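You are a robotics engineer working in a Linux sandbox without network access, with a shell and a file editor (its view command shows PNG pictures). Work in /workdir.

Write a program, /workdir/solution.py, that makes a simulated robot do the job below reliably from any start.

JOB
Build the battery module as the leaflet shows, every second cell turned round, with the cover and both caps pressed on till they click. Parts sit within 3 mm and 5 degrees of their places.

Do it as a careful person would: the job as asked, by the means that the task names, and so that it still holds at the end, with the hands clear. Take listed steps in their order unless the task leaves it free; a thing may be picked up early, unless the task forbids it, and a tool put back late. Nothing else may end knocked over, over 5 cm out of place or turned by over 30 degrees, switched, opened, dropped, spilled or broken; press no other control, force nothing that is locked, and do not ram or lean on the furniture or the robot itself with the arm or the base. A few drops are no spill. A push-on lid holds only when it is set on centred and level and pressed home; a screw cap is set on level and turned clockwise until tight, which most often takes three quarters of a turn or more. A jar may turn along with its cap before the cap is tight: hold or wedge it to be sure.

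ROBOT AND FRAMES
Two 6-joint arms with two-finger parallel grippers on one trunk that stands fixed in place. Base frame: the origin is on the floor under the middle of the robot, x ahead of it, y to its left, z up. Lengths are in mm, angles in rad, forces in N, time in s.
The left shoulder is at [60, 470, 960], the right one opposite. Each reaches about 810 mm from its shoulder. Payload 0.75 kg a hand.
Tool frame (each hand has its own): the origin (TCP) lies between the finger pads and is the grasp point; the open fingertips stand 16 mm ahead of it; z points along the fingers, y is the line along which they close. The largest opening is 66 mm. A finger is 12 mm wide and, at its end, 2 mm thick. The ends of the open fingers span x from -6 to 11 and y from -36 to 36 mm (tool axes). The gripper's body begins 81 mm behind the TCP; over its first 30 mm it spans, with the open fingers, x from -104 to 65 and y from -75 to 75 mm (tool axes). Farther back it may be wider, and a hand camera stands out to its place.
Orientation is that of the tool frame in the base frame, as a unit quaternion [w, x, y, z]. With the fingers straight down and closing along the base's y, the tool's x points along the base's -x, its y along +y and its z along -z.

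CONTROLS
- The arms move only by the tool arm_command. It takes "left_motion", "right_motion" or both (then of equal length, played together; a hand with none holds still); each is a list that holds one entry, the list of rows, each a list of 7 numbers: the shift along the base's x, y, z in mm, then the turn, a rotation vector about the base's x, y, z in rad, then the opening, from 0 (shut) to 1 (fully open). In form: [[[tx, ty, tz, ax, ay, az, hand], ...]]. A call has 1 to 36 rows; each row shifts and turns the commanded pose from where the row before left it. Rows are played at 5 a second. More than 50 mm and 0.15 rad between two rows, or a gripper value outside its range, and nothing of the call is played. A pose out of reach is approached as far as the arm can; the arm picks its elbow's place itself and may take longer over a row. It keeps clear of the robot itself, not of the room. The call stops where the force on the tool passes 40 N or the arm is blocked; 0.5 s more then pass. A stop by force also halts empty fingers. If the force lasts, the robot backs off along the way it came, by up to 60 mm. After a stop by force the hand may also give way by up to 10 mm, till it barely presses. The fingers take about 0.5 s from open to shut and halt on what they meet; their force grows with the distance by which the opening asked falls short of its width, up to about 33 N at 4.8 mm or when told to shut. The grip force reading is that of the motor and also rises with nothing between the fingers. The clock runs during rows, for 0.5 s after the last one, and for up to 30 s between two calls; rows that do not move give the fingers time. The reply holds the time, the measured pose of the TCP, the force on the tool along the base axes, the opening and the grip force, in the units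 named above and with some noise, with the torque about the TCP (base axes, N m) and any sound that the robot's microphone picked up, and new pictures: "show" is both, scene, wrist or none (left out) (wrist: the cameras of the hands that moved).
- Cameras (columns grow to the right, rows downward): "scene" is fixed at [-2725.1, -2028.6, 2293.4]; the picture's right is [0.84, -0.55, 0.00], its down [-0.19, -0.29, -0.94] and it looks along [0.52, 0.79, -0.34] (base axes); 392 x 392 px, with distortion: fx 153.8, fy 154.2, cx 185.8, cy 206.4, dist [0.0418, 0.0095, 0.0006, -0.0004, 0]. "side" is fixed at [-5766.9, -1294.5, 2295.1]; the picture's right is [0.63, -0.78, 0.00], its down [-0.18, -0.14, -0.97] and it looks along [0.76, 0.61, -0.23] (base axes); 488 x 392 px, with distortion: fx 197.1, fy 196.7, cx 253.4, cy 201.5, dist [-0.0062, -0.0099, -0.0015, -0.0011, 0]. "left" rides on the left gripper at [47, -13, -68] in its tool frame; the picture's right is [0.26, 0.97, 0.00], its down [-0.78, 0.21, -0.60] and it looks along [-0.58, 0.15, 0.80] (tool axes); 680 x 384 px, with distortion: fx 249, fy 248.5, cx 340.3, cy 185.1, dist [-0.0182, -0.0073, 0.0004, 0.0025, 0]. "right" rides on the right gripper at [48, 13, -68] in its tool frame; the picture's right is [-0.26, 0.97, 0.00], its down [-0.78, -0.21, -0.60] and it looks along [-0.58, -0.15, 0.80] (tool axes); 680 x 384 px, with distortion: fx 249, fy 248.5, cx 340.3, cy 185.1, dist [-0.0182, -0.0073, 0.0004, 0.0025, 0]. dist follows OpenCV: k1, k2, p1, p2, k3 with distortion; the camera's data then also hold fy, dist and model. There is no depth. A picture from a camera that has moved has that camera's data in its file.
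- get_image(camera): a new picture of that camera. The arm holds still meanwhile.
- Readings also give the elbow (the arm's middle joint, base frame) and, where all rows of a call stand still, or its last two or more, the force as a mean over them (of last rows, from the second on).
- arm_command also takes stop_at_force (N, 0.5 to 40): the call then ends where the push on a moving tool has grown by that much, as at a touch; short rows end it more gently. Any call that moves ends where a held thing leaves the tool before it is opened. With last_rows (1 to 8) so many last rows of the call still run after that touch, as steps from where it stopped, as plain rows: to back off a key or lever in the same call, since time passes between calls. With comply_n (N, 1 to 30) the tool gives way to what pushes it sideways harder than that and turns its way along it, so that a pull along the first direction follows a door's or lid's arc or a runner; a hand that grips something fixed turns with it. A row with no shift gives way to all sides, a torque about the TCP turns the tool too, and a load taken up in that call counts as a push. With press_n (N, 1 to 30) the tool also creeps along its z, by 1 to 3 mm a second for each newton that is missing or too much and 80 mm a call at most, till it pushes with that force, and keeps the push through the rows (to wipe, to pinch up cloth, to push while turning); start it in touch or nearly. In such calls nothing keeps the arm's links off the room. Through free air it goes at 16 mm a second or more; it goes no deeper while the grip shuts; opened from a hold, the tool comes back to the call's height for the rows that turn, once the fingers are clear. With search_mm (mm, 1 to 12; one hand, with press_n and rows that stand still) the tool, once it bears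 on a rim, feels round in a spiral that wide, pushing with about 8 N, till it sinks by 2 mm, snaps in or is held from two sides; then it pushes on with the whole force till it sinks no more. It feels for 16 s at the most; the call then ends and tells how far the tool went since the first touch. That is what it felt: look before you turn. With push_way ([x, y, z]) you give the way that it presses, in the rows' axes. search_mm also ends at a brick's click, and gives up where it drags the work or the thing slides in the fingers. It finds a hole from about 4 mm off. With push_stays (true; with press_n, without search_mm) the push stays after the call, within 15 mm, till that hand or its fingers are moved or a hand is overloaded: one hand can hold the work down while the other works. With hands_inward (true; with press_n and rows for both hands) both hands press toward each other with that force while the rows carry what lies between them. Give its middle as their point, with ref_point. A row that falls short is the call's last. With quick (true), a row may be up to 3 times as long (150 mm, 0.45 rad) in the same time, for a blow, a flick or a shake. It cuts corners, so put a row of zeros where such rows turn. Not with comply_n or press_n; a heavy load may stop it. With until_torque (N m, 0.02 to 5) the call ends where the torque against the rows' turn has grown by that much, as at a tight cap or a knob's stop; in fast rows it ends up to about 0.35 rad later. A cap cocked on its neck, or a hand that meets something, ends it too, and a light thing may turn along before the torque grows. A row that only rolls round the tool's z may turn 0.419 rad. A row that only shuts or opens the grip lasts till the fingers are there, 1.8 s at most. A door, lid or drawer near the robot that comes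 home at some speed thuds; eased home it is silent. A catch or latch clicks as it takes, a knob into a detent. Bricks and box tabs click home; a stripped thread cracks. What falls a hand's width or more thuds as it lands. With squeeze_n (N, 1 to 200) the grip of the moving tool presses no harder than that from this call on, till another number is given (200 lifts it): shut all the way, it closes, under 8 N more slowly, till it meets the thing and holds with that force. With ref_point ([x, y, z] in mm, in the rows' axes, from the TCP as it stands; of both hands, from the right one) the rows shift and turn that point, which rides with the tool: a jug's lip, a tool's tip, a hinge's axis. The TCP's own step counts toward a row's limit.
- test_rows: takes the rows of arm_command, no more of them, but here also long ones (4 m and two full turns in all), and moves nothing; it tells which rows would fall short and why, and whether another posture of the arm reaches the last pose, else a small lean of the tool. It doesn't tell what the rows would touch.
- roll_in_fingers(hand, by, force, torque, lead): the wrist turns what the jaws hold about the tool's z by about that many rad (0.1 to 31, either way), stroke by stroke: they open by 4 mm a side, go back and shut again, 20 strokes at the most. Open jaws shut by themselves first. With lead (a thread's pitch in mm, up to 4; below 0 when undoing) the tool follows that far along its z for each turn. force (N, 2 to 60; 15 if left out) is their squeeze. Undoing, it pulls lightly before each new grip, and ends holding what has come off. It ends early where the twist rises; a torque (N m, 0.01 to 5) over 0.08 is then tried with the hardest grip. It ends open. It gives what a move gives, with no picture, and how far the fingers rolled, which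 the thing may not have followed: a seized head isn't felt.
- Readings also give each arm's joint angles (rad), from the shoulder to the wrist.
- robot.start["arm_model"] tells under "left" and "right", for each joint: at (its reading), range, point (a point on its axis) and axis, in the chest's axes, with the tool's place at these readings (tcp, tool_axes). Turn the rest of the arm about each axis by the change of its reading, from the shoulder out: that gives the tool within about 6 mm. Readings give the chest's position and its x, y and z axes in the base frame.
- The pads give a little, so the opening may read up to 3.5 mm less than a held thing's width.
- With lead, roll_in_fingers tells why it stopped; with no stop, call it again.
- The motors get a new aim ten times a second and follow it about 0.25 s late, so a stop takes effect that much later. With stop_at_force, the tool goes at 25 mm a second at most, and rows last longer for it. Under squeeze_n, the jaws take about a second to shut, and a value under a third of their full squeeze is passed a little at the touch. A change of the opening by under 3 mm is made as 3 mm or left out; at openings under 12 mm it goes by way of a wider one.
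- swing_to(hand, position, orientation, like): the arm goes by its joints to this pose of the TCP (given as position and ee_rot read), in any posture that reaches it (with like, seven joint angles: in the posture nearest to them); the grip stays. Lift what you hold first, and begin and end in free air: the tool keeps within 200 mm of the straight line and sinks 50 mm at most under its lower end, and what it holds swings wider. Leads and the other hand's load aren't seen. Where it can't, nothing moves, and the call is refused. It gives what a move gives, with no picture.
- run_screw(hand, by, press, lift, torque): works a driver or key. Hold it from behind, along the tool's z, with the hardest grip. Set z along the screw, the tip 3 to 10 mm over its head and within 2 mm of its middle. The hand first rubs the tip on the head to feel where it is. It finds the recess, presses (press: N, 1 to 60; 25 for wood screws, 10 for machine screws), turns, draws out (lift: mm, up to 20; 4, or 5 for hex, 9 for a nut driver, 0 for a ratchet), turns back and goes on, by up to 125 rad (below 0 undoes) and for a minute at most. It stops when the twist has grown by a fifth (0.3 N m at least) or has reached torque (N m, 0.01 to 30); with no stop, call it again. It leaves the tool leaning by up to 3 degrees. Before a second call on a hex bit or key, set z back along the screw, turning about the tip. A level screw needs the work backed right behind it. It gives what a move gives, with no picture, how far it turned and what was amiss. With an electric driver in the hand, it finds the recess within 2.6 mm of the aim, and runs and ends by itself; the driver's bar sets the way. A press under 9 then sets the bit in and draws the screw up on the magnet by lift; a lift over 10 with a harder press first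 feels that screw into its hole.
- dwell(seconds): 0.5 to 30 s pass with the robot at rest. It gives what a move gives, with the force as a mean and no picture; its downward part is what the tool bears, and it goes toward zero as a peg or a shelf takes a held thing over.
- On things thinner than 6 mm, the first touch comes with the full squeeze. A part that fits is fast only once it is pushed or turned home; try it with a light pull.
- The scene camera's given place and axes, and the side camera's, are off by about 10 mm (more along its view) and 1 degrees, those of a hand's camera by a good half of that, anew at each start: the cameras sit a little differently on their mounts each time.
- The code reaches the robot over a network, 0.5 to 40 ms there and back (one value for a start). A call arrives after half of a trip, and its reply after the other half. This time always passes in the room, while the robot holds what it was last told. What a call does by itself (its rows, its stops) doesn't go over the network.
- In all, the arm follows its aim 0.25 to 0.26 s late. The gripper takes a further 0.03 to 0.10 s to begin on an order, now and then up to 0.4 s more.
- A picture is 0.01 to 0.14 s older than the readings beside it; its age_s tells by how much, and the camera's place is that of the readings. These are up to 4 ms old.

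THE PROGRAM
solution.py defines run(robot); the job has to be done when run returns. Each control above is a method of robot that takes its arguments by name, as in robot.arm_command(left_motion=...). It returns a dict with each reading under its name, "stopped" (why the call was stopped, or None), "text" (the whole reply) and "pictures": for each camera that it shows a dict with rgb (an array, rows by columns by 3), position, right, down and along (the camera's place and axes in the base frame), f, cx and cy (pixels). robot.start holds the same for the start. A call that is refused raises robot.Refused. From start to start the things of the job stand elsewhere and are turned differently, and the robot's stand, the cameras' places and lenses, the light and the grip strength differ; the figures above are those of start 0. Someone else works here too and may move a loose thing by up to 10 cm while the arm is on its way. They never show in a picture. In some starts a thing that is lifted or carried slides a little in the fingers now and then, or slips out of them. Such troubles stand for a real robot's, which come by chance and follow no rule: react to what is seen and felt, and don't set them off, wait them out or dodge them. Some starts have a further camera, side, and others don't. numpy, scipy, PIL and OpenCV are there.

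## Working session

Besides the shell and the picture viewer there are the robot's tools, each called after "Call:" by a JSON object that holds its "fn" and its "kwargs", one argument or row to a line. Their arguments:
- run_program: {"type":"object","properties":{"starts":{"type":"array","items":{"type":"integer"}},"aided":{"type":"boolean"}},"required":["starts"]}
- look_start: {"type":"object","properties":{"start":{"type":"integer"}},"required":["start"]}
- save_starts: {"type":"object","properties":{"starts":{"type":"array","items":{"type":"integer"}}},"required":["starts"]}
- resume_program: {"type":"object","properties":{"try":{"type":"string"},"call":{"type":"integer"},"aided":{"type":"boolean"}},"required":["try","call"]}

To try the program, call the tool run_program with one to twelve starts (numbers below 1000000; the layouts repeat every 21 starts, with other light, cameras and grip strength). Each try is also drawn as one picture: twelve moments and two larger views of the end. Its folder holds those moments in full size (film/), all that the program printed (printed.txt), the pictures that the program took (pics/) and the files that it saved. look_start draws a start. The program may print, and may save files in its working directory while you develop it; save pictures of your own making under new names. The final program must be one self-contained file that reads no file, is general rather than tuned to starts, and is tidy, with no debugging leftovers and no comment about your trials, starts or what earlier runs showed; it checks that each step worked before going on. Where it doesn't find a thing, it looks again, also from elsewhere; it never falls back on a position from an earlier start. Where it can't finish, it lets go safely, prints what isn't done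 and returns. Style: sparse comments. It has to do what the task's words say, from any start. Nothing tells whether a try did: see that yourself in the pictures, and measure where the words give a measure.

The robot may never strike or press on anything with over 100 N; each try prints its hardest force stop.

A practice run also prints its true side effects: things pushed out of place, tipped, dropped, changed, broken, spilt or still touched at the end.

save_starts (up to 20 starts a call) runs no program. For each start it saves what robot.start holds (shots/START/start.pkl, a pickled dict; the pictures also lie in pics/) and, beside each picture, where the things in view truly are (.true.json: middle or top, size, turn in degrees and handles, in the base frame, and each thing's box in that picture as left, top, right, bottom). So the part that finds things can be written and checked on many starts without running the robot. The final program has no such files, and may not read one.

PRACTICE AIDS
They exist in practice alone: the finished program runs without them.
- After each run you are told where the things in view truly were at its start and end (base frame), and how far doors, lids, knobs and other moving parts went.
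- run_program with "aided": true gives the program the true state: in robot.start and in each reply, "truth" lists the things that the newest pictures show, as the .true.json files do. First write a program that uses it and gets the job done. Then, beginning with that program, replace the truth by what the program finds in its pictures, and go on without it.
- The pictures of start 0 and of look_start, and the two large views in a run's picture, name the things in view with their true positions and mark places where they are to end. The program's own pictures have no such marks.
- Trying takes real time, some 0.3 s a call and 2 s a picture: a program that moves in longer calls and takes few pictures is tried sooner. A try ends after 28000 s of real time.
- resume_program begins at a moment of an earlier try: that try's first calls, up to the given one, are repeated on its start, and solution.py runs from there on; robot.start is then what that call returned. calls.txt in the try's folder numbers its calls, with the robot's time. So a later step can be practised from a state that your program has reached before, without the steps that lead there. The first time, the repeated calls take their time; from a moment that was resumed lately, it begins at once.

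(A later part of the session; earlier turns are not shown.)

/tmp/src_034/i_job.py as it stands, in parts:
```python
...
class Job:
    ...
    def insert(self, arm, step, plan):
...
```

```bash
cd /workdir; cat src/g_plan.py src/h_steps.py
```

```text
# ---------------------------------------------------------------- planning

Grasp = namedtuple("Grasp", "pose width cost")
Tweak = namedtuple("Tweak", "lift skew spare rise", defaults=[30])
Plan = namedtuple("Plan", "cost arm thing grasp tweak goal lift final")
# Jaws that close askew turn a part into line, which brings far parts within reach.
PICKS = [Tweak(0, 0, 8)] + [Tweak(0, s * skew, 26) for skew in (0.15, 0.3, 0.45, 0.6) for s in (1, -1)]
ROBOT_BODY = (frame(), np.array([[(-300, 205), (-700, 700), (500, 800)]], float))
PAD = np.array([3.5, 0, 10])
WEIGHT = {"cell": 5.3}
SHAKY = 7.0  # a grasp that costs this much only serves to bring a part nearer


def finger_points():
    points = []
    for z in (16, 13, 10, 6, 2, -3, -8, -14, -20, -27, -34, -42, -52, -62):
        back, front, outer = -0.8 + 0.366 * (z - 16), 8.9 - 0.2 * (z - 16), min(2.3 - 0.43 * (z - 16), 28)
        for x in np.linspace(back, front if z > -45 else 30, 3 if z > -10 else 5):
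            points += [(x, 0.1 * (16 - z), z), (x, outer, z)]
        points += [(x, outer / 2, z) for x in (back, front) if z < 4]
    return np.array(points)


FINGER_POINTS = finger_points()
BODY_BALLS = np.array([(x, y, -80, 22) for x in (-12, 12) for y in (-55, -28, 0, 28, 55)]
                      + [(0, 0, z, 42) for z in (-115, -150, -185, -215)] + [(47, y, -74, 21) for y in (-13, 13)]
                      + [(x, y, -104, 26) for x in (-50, -82) for y in (-8, 8)], float)

FOREARM_BALLS = np.array([(0, 0, -z, 36) for z in (40, 85, 130, 175)], float)


def hand_balls(width, held=None):
    """Balls (x, y, z, radius) that cover the hand and what it holds, in the tool frame."""
    points = [(FINGER_POINTS + (0, width / 2, 0)) * (1, s, 1) for s in (1, -1)]
    if held:
        points.append(apply(held.pose, part_balls(held.kind)[:, :3]))
    points = np.vstack(points)
    return np.vstack([np.c_[points, np.zeros(len(points))], BODY_BALLS])


@lru_cache(None)
def part_balls(kind):
    return np.vstack([list(itertools.product(*(np.linspace(a, b, int((b - a) / 22) + 2) for a, b in extent), [0]))
                      for extent in SHAPES[kind].boxes])


def solids(world, without=()):
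    return [(t.pose, t.shape.boxes) for t in world.things if t not in without] + world.boards + [ROBOT_BODY]


def clearance(poses, balls, obstacles, table=True):
    """The least gap, 30 at most, that the balls have at each of these poses."""
    P = np.float32(apply(poses, balls[:, :3]))
    radii = np.broadcast_to(np.float32(balls[:, 3]), P.shape[:2])
    gaps = np.minimum(P[..., 2] - TABLE - radii, 30) if table else np.full(P.shape[:2], 30.0)
    for pose, boxes in obstacles:
        Q = apply(np.float32(inv(pose)), P)
        low, high = boxes[..., 0].min(0), boxes[..., 1].max(0)
        near = (np.abs(Q - (low + high) / 2) - (high - low) / 2).max(-1) < radii + 30
        d = np.abs(Q[near][:, None] - boxes.mean(2)) - np.ptp(boxes, axis=2) / 2
        d = norm(np.maximum(d, 0)) + np.minimum(d.max(-1), 0)
        gaps[near] = np.minimum(gaps[near], d.min(1, initial=99) - radii[near])
    return gaps.min(1)


def room(arm, q, balls, obstacles, table=True):
    return np.minimum(clearance(arm.pose(q), balls, obstacles, table), clearance(arm.forearm(q), FOREARM_BALLS, obstacles))


@lru_cache(None)
def grasps(kind):
    """Tool poses in the part's frame, with the width gripped and a cost."""
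    across, along = (0, np.pi), (np.pi / 2, -np.pi / 2)
    round_about = np.arange(12) * np.pi / 6
    cap = [(round_about, 24, 0, 10, 0)]
    families = {"cell": [(across, 28, 0, 83, 0), ([0], 28, -12, 83, 1.2), ([np.pi], 28, 12, 83, 1.2),
                         (round_about, 6.4, POST, 100, SHAKY), (round_about, 6.4, -POST, 100, SHAKY)],
                "separator": [(across, 3, 0, 81, 0)], "link": [(across, 18.2, 0, 5, 0), (along, 16.2, 0, 8, 0.2)],
                "cover": [(along, 14, 0, 37, 0), (across, 56, 0, 37, 0.5)], "red cap": cap, "black cap": cap}[kind]
    found = []
    for headings, width, x, tip, cost in families:
        for heading, tilt, flip in itertools.product(headings, np.radians(range(0, 80, 5)), (0, np.pi)):
            R = tool_down(heading, tilt) @ turn(2, flip)
            p = (x, 0, 0) - R @ PAD
            p[2] = tip - (FINGER_POINTS[:6] * (1, 0, 1) @ R[2]).min()
            found.append((frame(p, R), width, cost + (tilt / 0.8) ** 2))
    return Grasp(*map(np.array, zip(*found)))


def strain(q, margin=0.02):
    """A cost for postures near the joints' limits; endless beyond them."""
    _, shoulder, elbow, roll, pitch, spin = np.moveaxis(q, -1, 0)
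    soft = np.maximum([12 * (shoulder - 1.12), 4 * (1.1 - elbow), 8 * (0.8 - elbow), 3 * (0.55 - pitch),
                       4 * (pitch - 1.85), np.abs(spin) - 2.6], 0).sum(0)
    return np.where(slack(q) > margin, soft + 0.1 * roll ** 2, np.inf)


def crowding(gap, least):
    return np.where(gap > least, 0.15 * np.maximum(6 - gap, 0), np.inf)


def grasp_costs(arm, kind, G, pose, obstacles, tweaks, least, wanted=True):
    """The cost of each wanted grasp of a part at this pose, and the tweak that gives it."""
    costs, chosen = np.full(len(G.cost), np.inf), np.zeros(len(G.cost), int)
    for k, tweak in enumerate(tweaks):
        raised = shifted(pose, tweak.lift * UP)
        turned = raised @ planar(0, 0, 0, tweak.skew)
        overlap = max(-clearance(turned[None], part_balls(kind), obstacles, False)[0], 0) if tweak.skew else 0
        if overlap > 22:
            continue
        T = turned @ G.pose
        q = arm.joints(T)
        reach = strain(np.array([q, arm.joints(shifted(T, (tweak.rise - tweak.lift) * UP))]), 0.02 * np.sign(least)).max(0)
        reach += 0.02 * tweak.lift + 5 * abs(tweak.skew) + 0.3 * overlap + 0.6 * arm.overload(q, WEIGHT.get(kind, 0))
        for width in np.unique(G.width):
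            todo = np.flatnonzero(wanted & (reach < costs) & (G.width == width))
            if len(todo):
                balls = hand_balls(min(width + 2 * tweak.spare, OPEN))
                own = clearance(T[todo], balls, [(raised, SHAPES[kind].boxes)], False) + 3 * (not tweak.skew)
                cost = reach[todo] + crowding(np.minimum(room(arm, q[todo], balls, obstacles), own), least)
                better = cost < costs[todo]
                costs[todo[better]], chosen[todo[better]] = cost[better], k
    return costs, chosen


def staging_places(world, kind, obstacles):
    """Upright poses on the bare mat, well clear of its edges and of other things."""
    free = cv2.distanceTransform(np.uint8(world.table & (world.mat >= 1)), cv2.DIST_L2, 5) * MAP_STEP
    radius, turns = norm(SHAPES[kind].high[:2]), SHAPES[kind].turns
    spots = world.grid[::5, ::5][free[::5, ::5] > radius + 12]
    gaps = clearance(frame(np.c_[spots, np.full(len(spots), TABLE + 5)]), np.array([(0, 0, 0, radius)]), obstacles, False)
    yaws = np.arange(0, 2 * np.pi / turns - 0.01, np.pi / 8) if turns else np.arange(12) * np.pi / 6
    return np.array([planar(x, y, TABLE, yaw) for x, y in spots[gaps > 14] for yaw in yaws]).reshape(-1, 4, 4)


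class Planner:
    """Ways to bring a part to a step's place, straight or by way of the table."""

    def __init__(self, world, step):
        self.world, self.step, self.kind = world, step, step.kind
        self.placing = {arm: self.finals(arm, grasps(self.kind), 0.8) for arm in world.arms}

    def finals(self, arm, G, least):
        """For each grasp, the cost of the best goal, that goal, and the lift at which to let go."""
        goals, tweaks = self.step.goals(self.world), [Tweak(lift, 0, 2.5, self.step.gates[0].height + 10) for lift in self.step.lifts]
        obstacles = solids(self.world, [self.step.thing])
        tried = [grasp_costs(arm, self.kind, G, goal, obstacles, tweaks, least, G.cost < SHAKY) for goal, _ in goals]
        costs = np.array([own + extra for (own, _), (_, extra) in zip(tried, goals)])
        return costs.min(0), [(goals[k][0], tweaks[tried[k][1][i]].lift) for i, k in enumerate(costs.argmin(0))]

    def picks(self, things, shunned):
        """Plans that begin with a pick, best first."""
        G, found, picking = grasps(self.kind), [], {}
        for arm, thing in itertools.product(self.world.arms, things):
            cost, tweak = grasp_costs(arm, self.kind, G, thing.pose, solids(self.world, [thing]), PICKS, 2)
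            picking[arm, thing] = cost + G.cost + shunned(arm, thing), tweak
            total, ends = picking[arm, thing][0] + self.placing[arm][0], self.placing[arm][1]
            found += [Plan(total[i], arm, thing, i, PICKS[tweak[i]], *ends[i], True)
                      for i in np.argsort(total)[:6] if np.isfinite(total[i])]
        if min([plan.cost for plan in found], default=np.inf) > 4:
            for (arm, thing), (cost, tweak) in picking.items():
                found += [Plan(total, arm, thing, i, PICKS[tweak[i]], place, 0, False)
                          for total, i, place in self.detours(arm, G, cost, thing.pose, solids(self.world, [thing]))]
        best = {(plan.arm, plan.thing, plan.grasp): plan for plan in sorted(found, key=lambda plan: -plan.cost)}
        return sorted(best.values(), key=lambda plan: plan.cost)

    def places(self, arm):
        """Plans for the part that the arm holds, best first."""
        G = Grasp(inv(arm.held.pose)[None], np.array([arm.held.width]), np.zeros(1))
        (cost,), (end,) = self.finals(arm, G, -0.7)
        if np.isfinite(cost):
            yield Plan(cost, arm, None, 0, None, *end, True)
        found = self.detours(arm, G, G.cost, arm.tool(), solids(self.world))
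        for total, _, place in sorted(found, key=lambda f: f[0]):
            yield Plan(total, arm, None, 0, None, place, 0, False)

    def detours(self, arm, first, costs, start, obstacles):
        """Places on the table that one of the first grasps reaches and from which the goal can be reached."""
        if self.kind == "separator" or np.isinf(costs).all():
            return []
        G, found, places = grasps(self.kind), [], staging_places(self.world, self.kind, obstacles)

        def leg(arm, G, own):
            best = np.argsort(own)[:30]
            q = arm.joints(places[:, None] @ G.pose[best])
            return (strain(q) + 0.6 * arm.overload(q, WEIGHT.get(self.kind, 0)) + own[best]).min(1)

        onward = np.min([leg(a, G, G.cost + self.placing[a][0]) for a in self.world.arms], 0)
        again = leg(arm, G, G.cost) + 15
        rough = leg(arm, first, costs) + np.minimum(onward, again) + 0.002 * norm(places[:, :2, 3] - start[:2, 3])
        for _ in range(12):
            if rough.min(initial=np.inf) == np.inf:
                break
            k = rough.argmin()
            rough[norm(places[:, :2, 3] - places[k, :2, 3]) < 30] += 0.7
            rough[k] = np.inf
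            down = costs + grasp_costs(arm, self.kind, first, places[k], obstacles, [Tweak(0, 0, 4)], 3, costs < costs.min() + 3)[0]
            then = min((G.cost + self.placing[a][0] + grasp_costs(a, self.kind, G, places[k], obstacles, PICKS[:1], 4,
                                                                  np.isfinite(self.placing[a][0]))[0]).min() for a in self.world.arms)
            if np.isfinite(down.min() + min(then, again[k])):
                found.append((down.min() + min(then, again[k]) + 3, down.argmin(), places[k]))
        return found


def pokes(world, point, without, favourite):
    """Arms and tool poses that put the shut fingertips on a point, with the hand in line with the arm; best first."""
    found, obstacles = [], solids(world, without)
    for arm in world.arms:
        d = point - arm.base()[:3, 3]
        for side, tilt, flip in itertools.product((0, 0.2, -0.2), np.radians(range(10, 65, 5)), (0, 1)):
            R = tool_down(np.arctan2(d[1], d[0]) + side, tilt) @ turn(2, flip * np.pi)
            tip = FINGER[1, 1 - flip] * (1, 0, 1)
            T = frame(point - R @ tip, R)
            q = arm.joints(np.array([T, shifted(T, 25 * UP)]))
            cost = strain(q).max() + (tilt / 0.8) ** 2 + 4 * abs(side) + 0.5 * flip + 0.5 * (arm is not favourite)
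            if np.isfinite(cost):
                found.append((cost + crowding(room(arm, q[:1], hand_balls(0), obstacles)[0], 1.5), arm, T, tip))
    return [f[1:] for f in sorted(found, key=lambda f: f[0]) if np.isfinite(f[0])]


def within_reach(arm, T):
    """The pose, drawn in toward the shoulder where it is too far."""
    d = apply(T, (0, 0, -HAND)) - arm.base()[:3, 3]
    level = norm(d[..., :2])
    excess = np.maximum(level - np.sqrt(np.maximum(598 ** 2 - d[..., 2] ** 2, 1)), 0)
    return shifted(T, -d * (1, 1, 0) * (excess / level)[..., None])


def postures(arm, poses):
    """The nearest that the arm gets to these poses."""
    q = arm.joints(within_reach(arm, poses))
    q[:, 4] = np.minimum(q[:, 4], HIGH[4])
    return q


def straight(arm, A, B, weight=0.0, step=6.0):
    """Postures along a line. Where the shoulder is too weak to rise, the elbow makes up the height."""
    d, offsets = log(inv(A) @ B), arm.errors[6:12]
    count = int(max(norm(d[:3]) / step, norm(d[3:]) / 0.04)) + 1
    path = postures(arm, np.array([A @ exp(d * s) for s in np.linspace(0, 1, count + 1)]))
    for before, q in zip(path, path[1:]):
        if q[1] < before[1] and arm.overload(before, weight):
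            q[:] = with_shoulder(q + offsets, before[1] + offsets[1]) - offsets
    return path


def crossings(arm, a, b):
    """Ways from one posture to another: level ones first, round either way, then straight in the joints."""
    A, B, shoulder = arm.pose(a), arm.pose(b), arm.base()[:3, 3]
    s = np.linspace(0, 1, 41)
    ends = np.array([apply(T, (0, 0, -HAND)) - shoulder for T in (A, B)])
    r, azimuth, z = (np.interp(s, (0, 1), v) for v in (norm(ends[:, :2]), np.arctan2(ends[:, 1], ends[:, 0]), ends[:, 2]))
    D = B[:3, :3] @ A[:3, :3].T
    yaw = np.arctan2(D[1, 0] - D[0, 1], D[0, 0] + D[1, 1])
    for swing, inward in itertools.product((yaw, yaw - np.copysign(2 * np.pi, yaw)), (0, 70)):
        wrist = shoulder + np.c_[(r - inward * np.sin(np.pi * s))[:, None] * np.c_[np.cos(azimuth), np.sin(azimuth)], z]
        lean = rotvec(turn(2, -swing) @ D)
        R = turn(2, swing * s) @ Rotation.from_rotvec(lean * s[:, None]).as_matrix() @ A[:3, :3]
        yield postures(arm, frame(wrist + HAND * R[:, :, 2], R))
    yield np.linspace(a, b, 41)


def route(world, arm, start, goal, held, width, without=()):
    """Legs of joint angles that lead clear of everything: up, across and down. None if there are none."""
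    A, B, weight = arm.pose(start), arm.pose(goal), held.weight if held else 0.0
    balls, obstacles = hand_balls(width, held), solids(world, without)
    ends = room(arm, np.array([start, goal]), balls, obstacles)
    drop = max(T[2, 3] - (apply(T, balls[:, :3])[:, 2] - balls[:, 3]).min() for T in (A, B))
    fallback = None

    def sound(path):
        change = np.diff(path, axis=0)
        return (slack(path).min() > min(slack(start), slack(goal), 0) - 0.03 and np.abs(change).max() < 0.45
                and np.minimum(change[:, 1], 0) @ (arm.overload(path[1:], weight) > RESERVE) > -0.004)

    low, high = [0, 50, 90], [135, 160, 190, 230, 280]
    for height in TABLE + drop + np.array(low + high if norm((A - B)[:2, 3]) < 120 else high + low[::-1]):
        up = straight(arm, A, shifted(A, max(height - A[2, 3], 0) * UP), weight, 12)
        down = straight(arm, shifted(B, max(height - B[2, 3], 0) * UP), B, 0, 12)
        if any(not sound(leg) or room(arm, leg, balls, obstacles).min() < min(end, 6) - 2
               for leg, end in zip((up, down), ends)):
            continue
        for across in filter(sound, crossings(arm, up[-1], down[0])):
            T = arm.pose(across)
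            travelled = np.minimum(norm(T[:, :3, 3] - T[0, :3, 3]), norm(T[:, :3, 3] - T[-1, :3, 3]))
            if (room(arm, across, balls, obstacles) > np.minimum(8 + 0.3 * travelled, 24)).all():
                if not held or (T[:, 2, :3] @ A[2, :3]).min() > min(B[2, :3] @ A[2, :3], 0.94) - 0.01:
                    return up, across, down
                if not weight:
                    fallback = fallback or (up, across, down)
    return fallback


def retreat(world, arm, start, held, without=(), enough=np.inf):
    """Legs that draw a heavy part in along the table till the shoulder can lift it, after a step aside if need be."""
    A, balls, obstacles = arm.pose(start), hand_balls(held.width, held), solids(world, without)
    height = apply(A @ held.pose, part_balls(held.kind)[:, :3])[:, 2].min() - TABLE
    least = min(room(arm, start[None], balls, obstacles, False)[0], 8) - 2

    def clear(path):
        moved = norm((arm.pose(path) - A)[:, :2, 3])
        return (room(arm, path, balls, obstacles, False) > np.minimum(least + 0.2 * moved, 6)) & (slack(path) > -0.03)

    best = min(arm.overload(start, held.weight + 0.4) - 0.3, enough if held.firm else np.inf), None
    for lift, angle, side in [(0, 0, 0), *itertools.product((15, 125), (0.05, 0.1, 0.16, 0.23, 0.3, 0.4, 0.55) * held.firm, (1, -1))]:
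        up = straight(arm, A, shifted(A, max(lift - height, 0) * UP), held.weight)
        aside = np.linspace(up[-1], up[-1] + side * angle * np.eye(6)[0], 30)
        B = arm.pose(aside[-1])
        C = shifted(B, (3 - height - (B - A)[2, 3]) * UP)
        legs, inward = (up, aside, straight(arm, B, C)), np.r_[(arm.base() - C)[:2, 3], 0]
        for bearing in (0, 0.35, -0.35, 0.7, -0.7, 0.95, -0.95) * bool(clear(np.vstack(legs)).all()):
            pull = straight(arm, C, shifted(C, turn(2, bearing) @ inward * 260 / norm(inward)))
            left = arm.overload(pull, held.weight + 0.4)
            count = np.r_[clear(pull) & world.on_table(arm.pose(pull)[:, :2, 3]), False].argmin()
            needed = max(np.r_[left == 0, True].argmax() + 1, 2 if held.firm else 9)
            if count >= needed:
                return *legs, pull[:needed]
            if count > 2 and left[count - 1] < best[0]:
                best = left[count - 1], (*legs, pull[:count])
    return best[1]


def viewpoints(world, arm, point, distances, without=()):
    """Postures, with their costs, from which the camera sees the point between the open fingers."""
    R = np.array([tool_down(heading, tilt) @ turn(2, flip) for heading in np.arange(16) * np.pi / 8
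                  for tilt in np.radians([0, 15, 30, 45]) for flip in (0, np.pi)])
    T = np.concatenate([frame(point - R @ apply(arm.mount, (0, -0.08 * d, d)), R) for d in distances])
    q, rays = arm.joints(T), apply(T, arm.mount[:3, 3]) - point
    cost = strain(q) + 3 * (1 - rays[:, 2] / norm(rays)) + norm(rays) / 150 + 0.4 * np.abs(q - arm.q).max(1)
    keep = np.flatnonzero(np.isfinite(cost) & (rays[:, 2] > 0.5 * norm(rays)))
    keep = keep[room(arm, q[keep], hand_balls(OPEN), solids(world)) > 18]
    sight = point + np.linspace(0.12, 0.8, 16)[:, None, None] * rays[keep]
    gaps = clearance(frame(sight.reshape(-1, 3)), np.zeros((1, 4)), solids(world, without), False)
    cost[keep] += 0.2 * np.maximum(10 - gaps.reshape(16, -1).min(0), 0)
    return [(cost[i], q[i], point + rays[i]) for i in keep]
# ---------------------------------------------------------------- the leaflet's steps

FLOOR, RIB, WASHER, COVER, HOLE = 5.0, 25.0, 104.0, 92.2, 27.0
# A narrow on a part's way down: its height over the seat, the play along x and y, the drop that shows it is passed,
# and the shift along y and lean with which to meet it.
Gate = namedtuple("Gate", "height x y drop shift lean", defaults=[3.5, 0, 0])
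GATES = {"cell": [Gate(95, 3.0, 2.4), Gate(56, 2.6, 2.4), Gate(18, 2.6, 1.3)],
         "cell by the wall": [Gate(95, 3.0, 2.2, 3.5, -1.6, 0.015), Gate(56, 2.6, 2.2, 3.5, -0.8, 0.02), Gate(18, 2.6, 1.4, 3.5, 0.5, 0.022)],
         "separator": [Gate(76.5, 3.0, 1.2), Gate(36, 2.8, 2.0)], "link": [Gate(12, 1.6, 1.6)],
         "cover": [Gate(8.2, 1.0, 2.0, 2.8)], "red cap": [Gate(6, 1.2, 1.2, 2.3)], "black cap": [Gate(6, 1.2, 1.2, 2.3)]}
CLICKING = ("cover", "red cap", "black cap")
TOPS = {"cell": 95.0, "separator": 93.2, "link": 16.0, "cover": 51.0, "red cap": 22.0, "black cap": 22.0}


class Step:
    """A part's place in the case's frame, and how far above it the fingers may let go.

    A part that sits on others follows them where they are a little off.
    """

    def __init__(self, name, kind, x, y, z, yaw, lifts=(0,), leans=(0,), on=()):
        self.name, self.kind, self.pose, self.lifts, self.leans, self.on = name, kind, planar(x, y, z, yaw), lifts, leans, on
        self.gates, self.thing = GATES[kind], None
        self.clicked = self.pressed = self.done = False

    def place(self, world):
        return world.all("case")[0].pose @ self.pose

    def seat(self, world):
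        place, shift = self.place(world), np.zeros(3)
        for step in self.on:
            point = np.r_[self.pose[0, 3], step.pose[1, 3] if len(self.on) > 1 else self.pose[1, 3], self.pose[2, 3]]
            shift += apply(step.thing.pose @ inv(step.pose), point) - apply(place @ inv(self.pose), point)
        return shifted(place, np.clip(shift / max(len(self.on), 1), -2.5, 2.5) * (1, 1, 0))

    def goals(self, world):
        """The poses that would do, with a cost for those that lean."""
        turns = SHAPES[self.kind].turns or 12
        return [(self.seat(world) @ frame(R=turn(2, k * 2 * np.pi / turns) @ turn(0, a) @ turn(1, b)), 12 * (abs(a) + abs(b)))
                for k in range(turns) for a in self.leans for b in self.leans]

    def offset(self, world):
        """How far the part is from its place, in mm and rad, and how far it stands proud of it."""
        T = inv(self.place(world)) @ self.thing.pose
        yaw, turns = np.arctan2(T[1, 0], T[0, 0]), self.thing.shape.turns
        T = T @ planar(0, 0, 0, (wrap(yaw * turns) / turns if turns else 0) - yaw)
        shift = apply(T, self.thing.shape.middle) - self.thing.shape.middle
        return norm(shift), norm(rotvec(T[:3, :3])), shift[2]


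def leaflet_steps():
    slot = {k: (2.5 - k) * PITCH for k in (1, 2, 3, 4)}
    cells = {k: Step(f"cell {k}", "cell", 0, slot[k], FLOOR, 0 if k % 2 else np.pi, (0, 4, 8, 11, 14, 15.5)) for k in (1, 3, 2, 4)}
    cells[1].gates = cells[4].gates = GATES["cell by the wall"]
    separators = [Step(f"separator {k}", "separator", 0, (2 - k) * PITCH, RIB, 0, (0, 4, 8, 14, 20)) for k in (1, 2, 3)]
    links = [Step(f"link {k}-{k + 1}", "link", POST if k % 2 else -POST, (2 - k) * PITCH, WASHER, np.pi / 2,
                  (0, 3, 5, 7), (0, -0.14, 0.14), (cells[k], cells[k + 1])) for k in (1, 3, 2)]
    cover = Step("cover", "cover", 0, 0, COVER, 0)
    caps = [Step(kind, kind, -POST, slot[k], COVER + HOLE, 0, on=(cover,)) for kind, k in (("black cap", 1), ("red cap", 4))]
    return [*cells.values(), *separators, *links, cover, *caps]
```

```bash
cd /workdir; cat dev/shim.py dev/sol_std.py dev/data.py dev/rep.py dev/gt.py dev/build.py dev/ed.py
```

```text
"""dev harness: logs calls, pickles checkpoints, saves overlays"""
import sys,pickle,time,os,re,glob,traceback,copy
os.environ.setdefault('OPENBLAS_NUM_THREADS','1')
sys.path.insert(0,'/workdir');sys.path.insert(0,'/workdir/dev')
import main
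from main import *
from data import overlay,tpose,KIND
from PIL import Image
cv2.setNumThreads(1)
np.set_printoptions(precision=2,suppress=True,linewidth=220)
class Spy:
    def __init__(s,robot,n=0):
        s.r=robot;s.start=robot.start;s.n=n;s.Refused=robot.Refused;s.last=robot.start;s.newest=robot.start.get('truth')
    def __getattr__(s,k):
        f=getattr(s.r,k)
        def g(**kw):
            s.n+=1;r=f(**kw)
            if 'clock' in r: s.last=r
            t=r.get('text','')
            odd=[l for l in t.split('\n') if not re.match(r'(clock|left|right|chest|head|pictures|truth|stops so far|$)',l)]
            if odd or r.get('stopped'): dbg('  #',k,' | '.join(odd)[:170])
            with open('trace.pkl','ab') as fh: pickle.dump((s.n,k,kw,{a:b for a,b in r.items() if a not in('pictures','truth')},TRACE.pop('aims',None)),fh)
            if 'truth' in r and r.get('pictures'): s.newest=r['truth']
            return r
        return g
S=None;LOG=None;TRACE={}
main.TRACE=TRACE
def fmt(x):
    if isinstance(x,np.ndarray) and x.shape==(6,): return '[%.1f %.1f %.1f | %.1f %.1f %.1f]'%(*x[:3],*np.degrees(x[3:]))
    if isinstance(x,np.ndarray): return '('+' '.join('%.1f'%v for v in x.ravel())+')'
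    if isinstance(x,float): return '%.2f'%x
    if isinstance(x,tuple): return ' '.join(map(fmt,x))
    return str(x)
def dbg(*a):
    LOG.write(f"{S.n} "+' '.join(map(fmt,a))+'\n');LOG.flush()
def snap(view,items,tag):
    if os.environ.get('NOSNAP'): return
    os.makedirs('ov',exist_ok=True)
    Image.fromarray(np.hstack([np.uint8(view.image)[::-1,::-1],overlay(view,items)])).save(f'ov/{S.n:04d}_{tag}.jpg',quality=88)
    name={id(v):k for k,v in SHAPES.items()}
    pickle.dump(dict(picture=view.picture,free=np.packbits(view.free),pose=view.pose,items=[(name.get(id(s)),T) for s,T in items],truth=getattr(S,'newest',None)),open(f'ov/{S.n:04d}_{tag}.pkl','wb'))
def checkpoint(job,tag):
    keep=[(a,a.robot) for a in job.arms]
    for a in job.arms: a.robot=None
    os.makedirs('ck',exist_ok=True)
    pickle.dump((S.n,job),open(f"ck/{S.n:04d}_{S.last['clock']:.1f}.pkl",'wb'))
    for a,r in keep: a.robot=r
    dbg('==',tag,'t=%.0f cpu=%.0f %dMB'%(S.last['clock'],time.process_time(),__import__('resource').getrusage(0).ru_maxrss>>10))
_vi=View.__init__
def _init(s,p): _vi(s,p);s.picture=p
View.__init__=_init
def true(step):
    """true pose of the step's part relative to its place"""
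    tr=[tpose(t) for t in getattr(S,'newest',None) or [] if t['name'] in KIND]
    case=[T for k,T in tr if k=='case'];mine=[T for k,T in tr if k==step.kind]
    if not case or not mine: return '-'
    G=planar(*case[0][:3,3])@step.pose;T=min(mine,key=lambda T:norm((T-G)[:3,3]))
    return 'true',(T-G)[:3,3]
main.dbg,main.snap,main.checkpoint,main.true=dbg,snap,checkpoint,true
def begin(robot):
    global S,LOG
    LOG=open('log.txt','w');S=Spy(robot)
    if robot.start['clock']>1:
        st=os.getcwd().split('_start')[-1].split('_')[0]
        c=sorted(glob.glob(f"/workdir/runs/*_start{st}/ck/*_{robot.start['clock']:.1f}.pkl"))
        assert c,('no checkpoint',robot.start['clock'])
        S.n,job=pickle.load(open(c[0],'rb'))
        for a in job.arms:
            a.robot=S
            a.__dict__.pop('weight',None);a.__dict__.setdefault('strength',STRENGTH)
            if a.held: a.held.shape=SHAPES[a.held.kind];a.held.weight=WEIGHT.get(a.held.kind,0.)
        fresh={s.name:s for s in leaflet_steps()}
        for s in job.steps: fresh[s.name].__dict__.update({k:v for k,v in s.__dict__.items() if k in KEEP})
        job.steps=list(fresh.values())
        for t in job.world.things: t.shape=SHAPES[t.kind];t.loose&=t.kind!='case'
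        return job,S,True
    return Job(S),S,False
KEEP=('thing','clicked','done','pressed')
import sys
sys.path.insert(0,'/workdir/dev')
from shim import *
def run(robot):
    job,S,resumed=begin(robot)
    try:
        if not resumed: job.survey()
        dbg('lacking',job.world.lacking(),[b[0][:3,3] for b in job.world.boards])
        for step in job.steps:
            if not step.done: job.achieve(step)
        for arm in job.arms: job.park(arm)
        dbg('FINISHED');print('finished')
    except Exception: dbg(traceback.format_exc());print(traceback.format_exc()[-40:])
import sys,pickle,time,os; sys.path.insert(0,'/workdir'); sys.path.insert(0,'/workdir/dev')
import numpy as np
np.set_printoptions(precision=2,suppress=True,linewidth=200)
from main import *
from PIL import Image
KIND={'module case':'case','slim prismatic cell':'cell','push-on link':'link','red terminal cap':'red cap','black terminal cap':'black cap','module cover':'cover','cell separator':'separator','separator stand':'stand'}
def tpose(t):
    k=KIND[t['name']];return k,planar(t['centre'][0],t['centre'][1],t['foot_top_z'][0],np.radians(t['yaw']+(0 if k=='link' else 90)))
def overlay(v,items,sc=1,roi=None):
    im=cv2.resize(np.uint8(v.image),None,fx=sc,fy=sc,interpolation=cv2.INTER_CUBIC)
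    d,i,f=v.draw(items,np.zeros(2,int),v.size,sc);k=(f[:,0]*100+f[:,1]+np.round(f[:,2:]@[1.3,2.1,3.7])*1000)[i]
    im[(np.diff(k,axis=0,append=k[-1:])!=0)|(np.diff(k,axis=1,append=k[:,-1:])!=0)]=(255,0,255)
    im=im[::-1,::-1]
    if roi: im=im[roi[1]*sc:roi[3]*sc,roi[0]*sc:roi[2]*sc]
    return np.ascontiguousarray(im)
def montage(ims,cols,path='/tmp/m.png'):
    ims=list(ims)+[ims[0]*0]*(-len(ims)%cols)
    Image.fromarray(np.vstack([np.hstack(ims[i:i+cols]) for i in range(0,len(ims),cols)])).save(path)
import json,glob
def picture(path):
    d=json.load(open(path[:-4]+'.json'));d['rgb']=np.array(Image.open(path).convert('RGB'));return d
def ck(pattern):
    import main
    return pickle.load(open(sorted(glob.glob('/workdir/runs/'+pattern))[-1],'rb'))[1]
def view_of(job,path):
    arm=job.arms['right' in path.split('/')[-1]];v=View(picture(path));v.free&=v.outside_fingers(arm.mount,66)
    v.q=inverse(shifted(v.read@inv(arm.told_mount),-SHOULDER[arm.side]));v.pose=arm.pose(v.q)@arm.mount;return arm,v
def trace(run):
    import pickle
    out=[]
    with open(f'/workdir/runs/{run}/trace.pkl','rb') as f:
        while True:
            try: out.append(pickle.load(f))
            except EOFError: return out
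def qread(r,side):
    from main import SIGN,frame,Rotation,chain,SHOULDER,rotvec
    import numpy as np
    q=np.array(r[side+'_joint angles'])[[0,1,3,4,5,6]]*SIGN[side]
    w,x,y,z=r[side+'_ee_rot'];R=Rotation.from_quat([x,y,z,w]).as_matrix();T,axes,points=chain(q)
    J=np.vstack([np.cross(axes,T[:3,3]-points).T/160,axes.T]);e=np.r_[(np.array(r[side+'_position'])-SHOULDER[side]-T[:3,3])/160,rotvec(R@T[:3,:3].T)]
    return q+np.linalg.solve(J.T@J+np.eye(6),J.T@e)
import sys,glob,re,collections
for d in sorted(glob.glob(f'/workdir/runs/{sys.argv[1]}*_start*')):
    try: L=open(d+'/log.txt').read().split('\n')
    except OSError: continue
    ck=[l for l in L if ' == ' in l]
    c=collections.OrderedDict()
    for l in L:
        for k,p in (('F40','  # .*40 N'),('blocked','  # .*blocked'),('DROP','DROPPED'),('reach','TROUBLE out of reach'),('thud','heard:(?! snap$)'),('moved',' moved'),('hunt',' hunt '),('slip?',r'slip\?'),('inspect',' inspect '),('setdown','set down')):
            if re.search(p,l): c.setdefault(k,[]).append(l.split()[0])
        m=re.search(r'TROUBLE (?!stopped|out of reach)(.*)',l)
        if m: c.setdefault(m.group(1)[:40],[]).append(l.split()[0])
    err=[l for l in L if re.match(r'\S*(Error|Stuck|Trouble)',l)]
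    print('##',d.split('/')[-1],'FINISHED' if any('FINISHED' in l for l in L) else 'FAILED '+' '.join(err[-1:])[:70],'|',ck[-1] if ck else '','gates',sum(' gate ' in l for l in L))
    if c: print('    '+'; '.join(f"{k}x{len(v)}@{','.join(v[:4])}" for k,v in c.items()))
"""held part: estimate against truth at each grip snapshot. gt.py run [kind]"""
import sys;sys.path.insert(0,'/workdir/dev')
from data import *
for f in sorted(glob.glob(f'/workdir/runs/{sys.argv[1]}/ov/*_grip.pkl')):
    d=pickle.load(open(f,'rb'));k=d['items'][0][0];T=d['pose']@d['items'][0][1]
    if len(sys.argv)>2 and k!=sys.argv[2]: continue
    mid=apply(T,SHAPES[k].middle);c=[t for t in d['truth'] if KIND.get(t['name'])==k]
    if not c: print(f[-13:-9],k,'not in truth');continue
    m=min(c,key=lambda t:norm(t['centre']-mid));R=T[:3,:3]
    print(f[-13:-9],k,'est-true',(mid-m['centre']).round(1),'est lean',np.degrees([-R[1,2],R[0,2]]).round(1),'true tilt',m.get('tilt'),'z',round(mid[2]))
import glob
src='\n\n'.join(open(f).read() for f in sorted(glob.glob('/workdir/src/*.py')))
open('/workdir/main.py','w').write(src)
def sub(f,a,b,n=1):
    f='/workdir/src/'+f if '/' not in f else f
    s=open(f).read();assert s.count(a)>=1,(f,a);open(f,'w').write(s.replace(a,b,n))
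def between(f,a,b,new):
    f='/workdir/src/'+f if '/' not in f else f
    s=open(f).read();i=s.index(a);j=s.index(b,i+1) if b else len(s);open(f,'w').write(s[:i]+new+s[j:])
```

```bash
cd /workdir; grep -n "== separator 1" runs/034_start52/log.txt | head -2; awk '/== separator 1/{f=1} f' runs/034_start52/log.txt | cut -c1-190 | head -90
```

```text
138:285 == separator 1 t=818 cpu=86 303MB
143:295 == separator 1 t=846 cpu=87 303MB
285 == separator 1 t=818 cpu=86 303MB
285 pick separator 1 right (529.5 -230.1 746.0) cost 3.9 0 0 8 30 True tilt 65 3 over 0.0 q2 1.93
293 at pick [-0.2 1.1 0.3 | 0.3 0.3 0.0]
294 width 1.80 [-0.4 1.2 0.7 | 0.2 0.3 0.0]
295 grip 0.90 26 [-0.5 0.1 0.1 | 0.1 0.3 0.2] 1.80
295 == separator 1 t=846 cpu=87 303MB
295 place separator 1 (602.2 -19.8 772.8) cost 1.6 14 True over 0.0 q2 0.81
297 == above t=860 cpu=87 303MB
297 slip? 0.85 0.95
297 grip 0.95 21 [-8.9 -0.9 -8.2 | -0.4 5.1 0.2] 1.80
306 gate 76.50 (0.0 0.0) False [-0.5 -2.2 2.9 | -0.3 -0.6 -0.0] [-0.5 -1.4 -5.6 | 0.2 -0.8 0.1]
310 gate 36 (0.0 0.0) True [-0.2 -1.3 4.1 | -0.7 0.3 -0.2] [0.0 -0.1 -1.9 | -0.5 0.0 -0.4]
311 slip? 0.86 0.94
311 grip 0.94 16 [-4.6 -0.8 -3.9 | -0.4 3.2 0.1] 1.80
316 gate 36 (0.0 0.5) True [0.1 -0.6 3.7 | -0.3 0.1 0.0] [2.4 0.2 -4.2 | 0.1 -0.7 0.1]
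317 end [1.4 -1.2 16.4 | -0.4 -0.1 0.1] (3.2 6.0 1.3)
322 placed 0.53 0.53 0.02 0.10 true (3.0 -1.0 -1.0)
322 == separator 1 t=931 cpu=90 303MB
322 == separator 2 t=931 cpu=90 303MB
322 pick separator 2 right (519.6 -289.1 746.0) cost 2.8 0 0 8 30 True tilt 55 3 over 0.0 q2 2.08
332 at pick [-0.3 -1.5 0.6 | -0.5 0.3 0.4]
333 width 1.80 [-0.2 0.2 0.8 | -0.4 0.3 -0.1]
334 grip 0.92 44 [-0.4 -0.5 -0.1 | -0.3 0.5 0.0] 1.80
334 == separator 2 t=958 cpu=91 303MB
334 place separator 2 (602.4 -52.6 773.0) cost 1.1 8 True over 0.0 q2 0.90
336 == above t=971 cpu=91 303MB
336 grip 0.86 42 [0.0 -0.0 0.0 | -0.0 -0.0 0.0] 1.80
340 gate 76.50 (0.0 0.0) True [1.2 -1.0 3.6 | 0.1 0.0 0.3] [1.7 -0.5 -1.3 | 0.7 -0.1 0.5]
341 grip 0.92 44 [0.0 -0.0 0.0 | -0.0 -0.0 -0.0] 1.80
344 gate 76.50 (-0.5 0.5) True [-1.3 0.5 4.3 | -0.2 -0.3 -0.0] [-0.2 -0.5 -1.0 | 0.5 -0.6 0.4]
345 grip 0.85 40 [-0.3 -0.0 0.0 | -0.0 0.2 -0.0] 1.80
352 gate 76.50 (-0.5 -1.0) True [-1.9 -1.7 3.0 | -0.4 0.2 0.3] [-1.8 -0.4 -1.5 | 0.2 0.1 0.4]
353 slip? 0.90 0.97
353 grip 0.97 38 [-10.1 -1.1 -6.7 | -0.5 6.2 0.0] 1.80
358 gate 76.50 (0.5 1.5) True [-1.0 1.0 1.5 | 0.4 -0.1 0.3] [2.5 1.9 -17.4 | 1.6 -1.2 0.4]
367 gate 36 (0.0 0.0) False [-0.3 -0.3 6.9 | 0.0 -0.0 0.1] [1.6 0.0 -6.2 | 0.6 -0.6 0.3]
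368 end [-5.0 -1.6 19.7 | -0.8 0.8 0.2] (5.6 3.4 2.1)
372 placed 0.39 1.63 0.03 -0.05 true (5.0 -1.0 -1.0)
372 == separator 2 t=1057 cpu=95 303MB
372 == separator 3 t=1057 cpu=95 303MB
374 hunt separator (580.0 -355.0) True
376 hunt separator (435.0 -395.0) True
376 hunt separator (995.0 255.0) False
378 hunt separator (640.0 -235.0) True
378 hunt separator (980.0 255.0) False
378 hunt separator (995.0 -330.0) False
382 hunt separator (890.0 255.0) True
388 hunt separator (890.0 -440.0) True
391 hunt separator (595.0 -610.0) True
393 hunt separator (400.0 -75.0) True
393 hunt separator (995.0 -330.0) False
397 hunt separator (450.0 480.0) True
397 hunt separator (995.0 510.0) False
399 hunt separator (595.0 185.0) True
399 Traceback (most recent call last):
  File "solution.py", line 10, in run
    if not step.done: job.achieve(step)
                      ~~~~~~~~~~~^^^^^^
  File "/workdir/main.py", line 1948, in achieve
    self.fetch(step)
    ~~~~~~~~~~^^^^^^
  File "/workdir/main.py", line 1669, in fetch
    return self.hunt(step.kind)
           ~~~~~~~~~^^^^^^^^^^^
  File "/workdir/main.py", line 1647, in hunt
    raise Stuck(f"no {kind} found")
main.Stuck: no separator found
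```

```bash
cd /workdir; ls runs/034_start52/ov | grep jpg | awk -F_ '$1>=285' | tr '\n' ' '; python3 dev/gt.py 034_start52 separator; python3 - <<'E'
import sys;sys.path.insert(0,'dev')
from PIL import Image
import numpy as np
fs=['0295_grip','0297_grip','0311_grip','0322_see','0353_grip','0372_see']
ims=[np.array(Image.open(f'runs/034_start52/ov/{f}.jpg'))[:,680:][:,120:560] for f in fs]
Image.fromarray(np.vstack([np.hstack(ims[:3]),np.hstack(ims[3:])])).save('/tmp/m.png')
E
```

```text
0285_see.jpg 0288_see.jpg 0295_grip.jpg 0297_grip.jpg 0297_see.jpg 0311_grip.jpg 0322_see.jpg 0324_see.jpg 0334_grip.jpg 0336_grip.jpg 0336_see.jpg 0341_grip.jpg 0345_grip.jpg 0353_grip.jpg 0372_see.jpg 0374_see.jpg 0376_see.jpg 0378_see.jpg 0382_see.jpg 0388_see.jpg 0391_see.jpg 0393_see.jpg 0397_see.jpg 0399_see.jpg 0295 separator est-true [-3.4 -2.5  0.3] est lean [-0.1 -0.6] true tilt 0 z 833
0297 separator est-true [ 2.4 -2.4 -8.3] est lean [ 0.3 -5.1] true tilt 0 z 907
0311 separator est-true [  3.6  -2.7 -12.5] est lean [ 0.8 -3.1] true tilt 5 z 856
0334 separator est-true [-4.1 -2.2  0.7] est lean [-0.1 -0.7] true tilt 0 z 833
0336 separator est-true [-3.2 -3.8  0.6] est lean [-0.4  0. ] true tilt 0 z 917
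0341 separator est-true [-2.5 -3.1  0.5] est lean [-0.9  0. ] true tilt 1 z 900
0345 separator est-true [-2.5 -3.  -0.2] est lean [-0.5  0.1] true tilt 0 z 906
0353 separator est-true [ 2.1 -2.3 -6.6] est lean [ 0.2 -6.4] true tilt 0 z 892
```

View /tmp/m.png

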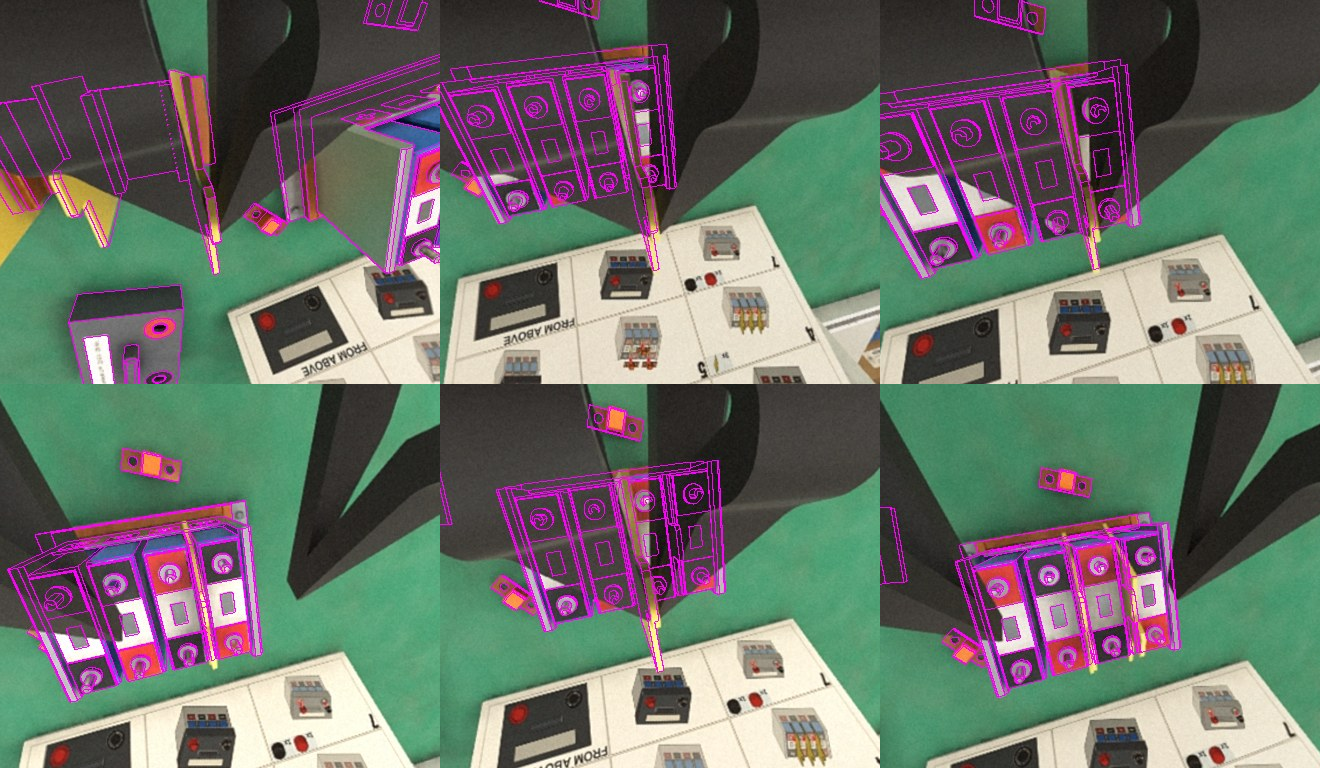

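```bash
cd /workdir; echo s45; awk '$1>=176' runs/034_start45/log.txt | cut -c1-170 | head -24; echo s48; awk '$1>=305' runs/034_start48/log.txt | cut -c1-170 | head -24; echo s43; awk '$1>=395' runs/034_start43/log.txt | cut -c1-150 | grep -v "lean [0-9]* " | head -40
```

```text
s45
177 gate 56 (0.0 0.0) True [-0.9 -1.1 3.6 | 0.1 -0.1 0.1] [-0.8 -0.3 -3.8 | 0.5 -0.3 0.1]
181 gate 18 (0.0 0.0) True [-1.9 -1.2 4.4 | -0.1 0.1 -0.1] [-0.2 -0.6 -5.1 | 0.3 -0.5 -0.1]
181 end [-0.2 0.0 12.8 | 1.5 -0.5 -0.1] (-2.6 -3.8 -8.2)
185 placed 0.36 0.66 0.01 -0.38 true (0.0 -0.5 0.0)
185 == cell 4 t=565 cpu=55 304MB
185 == separator 1 t=565 cpu=55 304MB
185 pick separator 1 right (539.4 -319.9 746.0) cost 3.1 0 0 8 30 True tilt 55 3 over 0.0 q2 2.17
191 at pick [0.9 -0.4 0.3 | -0.2 -0.2 0.0]
192 width 1.80 [1.3 -0.7 0.9 | -0.2 -0.5 -0.1]
193 grip 1.00 45 [0.6 -0.2 0.1 | -0.1 -0.3 -0.1] 1.80
193 == separator 1 t=592 cpu=56 304MB
193 TROUBLE no way to place the separator
193 == separator 1 t=592 cpu=56 304MB
193 TROUBLE no way to place the separator
193 == separator 1 t=592 cpu=56 304MB
193 TROUBLE no way to place the separator
193 == separator 1 t=592 cpu=56 304MB
193 TROUBLE no way to place the separator
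193 == separator 1 t=592 cpu=57 304MB
193 TROUBLE no way to place the separator
193 == separator 1 t=592 cpu=57 304MB
193 TROUBLE no way to place the separator
193 == separator 1 t=592 cpu=57 304MB
193 TROUBLE no way to place the separator
s48
311 touch right 30.00 [-0.0 0.4 0.6 | -0.3 0.6 -0.1]
312 lean 6 (-0.5 -0.4 0.5) (12.0 9.9 4.1) (-0.0 -0.0 5.4)
316 inspect 0.79 1.75 0.02 1.33 true (0.0 -1.0 0.0)
316 == link 2-3 t=927 cpu=64 290MB
316 pick link 2-3 right (625.3 -137.2 740.0) cost 4.7 0 0.60 26 30 True tilt 40 18.20 over 0.0 q2 1.06
321 at pick [0.6 0.1 1.1 | -0.1 0.2 -0.4]
322 width 22.60 [1.2 0.4 1.5 | -0.2 0.0 -0.4]
323 slip? 0.11 0.20
323 grip 0.20 31 [-5.4 -0.3 1.3 | 0.1 52.5 2.1] 22.60
323 TROUBLE the link does not show in the fingers
323 == link 2-3 t=949 cpu=71 290MB
323 place link 2-3 (480.3 -49.9 852.1) cost 0.6 7 True over 0.0 q2 1.30
324 == above t=955 cpu=71 290MB
324 grip 0.17 35 [0.0 -0.0 -0.0 | 0.0 -0.0 0.0] 22.60
324 TROUBLE the link does not show in the fingers
324 == link 2-3 t=955 cpu=72 290MB
324 place link 2-3 (480.3 -49.9 852.1) cost 0.6 7 True over 0.0 q2 1.30
325 == above t=957 cpu=72 290MB
325 slip? 0.18 0.26
325 grip 0.26 55 [-5.3 0.7 -3.0 | 0.7 28.4 1.5] 22.60
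325 TROUBLE the link does not show in the fingers
325 == link 2-3 t=957 cpu=73 290MB
325 place link 2-3 (480.3 -49.9 852.1) cost 0.6 7 True over 0.0 q2 1.30
326 == above t=960 cpu=74 290MB
s43
397 inspect 0.78 0.60 0.01 0.13 true (0.0 0.0 -0.2)
397 == black cap t=1232 cpu=97 334MB
397 pick black cap left (643.8 352.1 740.0) cost 1.9 0 0 8 30 True tilt 45 24 over 0.0 q2 1.35
404 at pick [0.1 -0.2 -0.3 | 0.1 0.0 -0.1]
405 width 22.40 [0.3 -0.5 -0.1 | -0.1 -0.1 -0.0]
406 grip 1.00 114 [-0.2 -0.1 0.5 | 0.0 -0.2 -0.0] 22.40
406 == black cap t=1262 cpu=99 334MB
406 place black cap (523.4 -50.3 867.7) cost 0.9 0 True over 0.0 q2 0.98
409 == above t=1280 cpu=99 334MB
409 grip 0.99 122 [-0.1 -0.0 0.0 | -0.0 0.0 -0.0] 22.40
414 gate 6 (0.0 0.0) True [0.9 0.4 4.3 | 0.1 0.2 -0.1] [1.6 1.0 0.2 | -0.1 0.1 0.1]
415 grip 1.00 111 [0.0 0.0 0.1 | 0.0 -0.1 0.0] 22.40
420 gate 6 (-0.5 0.0) True [0.1 -0.4 3.7 | -0.0 -0.0 -0.0] [-0.4 0.4 -4.3 | -0.4 0.4 0.2]
420 end [0.1 0.4 0.0 | -0.4 0.4 0.2] (0.5 -1.3 -1.3)
424 placed 0.75 2.28 0.00 2.07 true (0.0 -0.5 0.8)
424 == black cap t=1305 cpu=101 334MB
429 touch right 30.00 [-0.8 -0.5 1.6 | -0.7 0.7 0.1]
438 touch right 30.00 [-0.3 0.0 1.7 | -0.5 0.6 0.2]
446 touch right 30.00 [-1.1 0.0 1.7 | -0.4 0.7 0.0]
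451 Traceback (most recent call last):
  File "solution.py", line 10, in run
    if not step.done: job.achieve(step)
                      ~~~~~~~~~~~^^^^^^
  File "/workdir/main.py", line 1950, in achieve
    self.finish(step)
    ~~~~~~~~~~~^^^^^^
  File "/workdir/main.py", line 1923, in finish
    raise Stuck(f"the {step.kind} does not go home")
main.Stuck: the black cap does not go home
```

```bash
cd /workdir; awk '$1>=429 && $1<=437' runs/034_start43/log.txt | cut -c1-150; for s in 44 46 49; do echo s$s; grep -B1 -E "snap|40 N" runs/034_start$s/log.txt | grep -E "lean|40 N|touch" | cut -c1-110; done; grep -E "^3[6-9].*(lean|snap|touch)" runs/034_start43/log.txt | cut -c1-110 | tail -8
```

```text
429 touch right 30.00 [-0.8 -0.5 1.6 | -0.7 0.7 0.1]
430 lean 6 (-2.2 -1.6 1.4) (5.4 4.1 2.6) (-2.5 -2.3 8.5)
431 lean 12 (-4.1 -3.4 1.0) (13.4 11.6 8.8) (-4.5 -4.1 15.7)
432 lean 16 (-7.3 -6.3 0.5) (3.4 2.9 9.7) (-5.3 -4.8 17.9)
s44
403 lean 16 (-2.4 -2.2 1.0) (14.8 17.9 13.4) (-2.6 -3.1 18.0)
442 lean 20 (-0.9 1.5 1.1) (2.6 -3.5 15.6) (-0.4 0.5 18.8)
485 lean 6 (0.4 1.0 1.8) (3.0 -4.0 4.7) (-0.9 1.3 6.9)
s46
358 lean 20 (-3.0 -2.4 1.5) (0.4 -0.5 13.8) (-1.3 -1.1 20.1)
442 lean 30 (-5.5 -3.4 1.2) (14.3 15.3 31.6) (-2.3 -2.2 30.7)
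443   # arm_command heard: snap | stopped in row 6 (right hand): the force on the tool passed its limit at 40 
484 lean 20 (-3.4 -0.2 1.1) (3.3 1.5 17.2) (-0.2 -0.1 18.8)
s49
340 lean 16 (-0.4 -0.8 0.9) (8.0 4.9 14.0) (0.4 0.2 14.6)
379 lean 12 (-0.8 -1.2 1.3) (3.7 3.0 10.1) (-0.5 -0.5 12.2)
426 lean 12 (-1.2 -0.6 1.2) (1.4 0.4 11.9) (0.3 0.1 10.9)
380 lean 6 (-0.2 -0.7 1.6) (11.2 7.8 3.9) (-2.7 -2.0 8.4)
381 lean 12 (-3.3 -2.9 1.0) (9.1 6.1 7.5) (-5.1 -3.8 15.0)
382 lean 16 (-3.9 -3.4 1.0) (17.2 12.9 12.5) (-4.8 -3.5 18.2)
390 touch right 30.00 [-1.3 -0.0 1.7 | -0.5 0.8 0.2]
391 lean 6 (-2.4 -0.7 1.8) (10.7 8.2 3.7) (-1.6 -1.2 7.3)
392 lean 12 (-5.1 -2.8 1.1) (9.3 6.3 7.3) (-5.0 -3.7 15.6)
393   # arm_command heard: snap
393 lean 16 (-7.0 -4.0 0.5) (18.6 13.3 13.0) (-3.6 -2.7 16.0)
```

```bash
cd /workdir; python3 - <<'E'
import sys;sys.path.insert(0,'dev')
from PIL import Image
import numpy as np,glob
fs=[sorted(glob.glob('runs/034_start48/ov/031*_see.jpg'))[-1],'runs/034_start48/ov/0323_grip.jpg']
print(fs)
ims=[np.array(Image.open(f)) for f in fs]
Image.fromarray(np.vstack(ims)).save('/tmp/m.png')
E
```

```text
['runs/034_start48/ov/0318_see.jpg', 'runs/034_start48/ov/0323_grip.jpg']
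```

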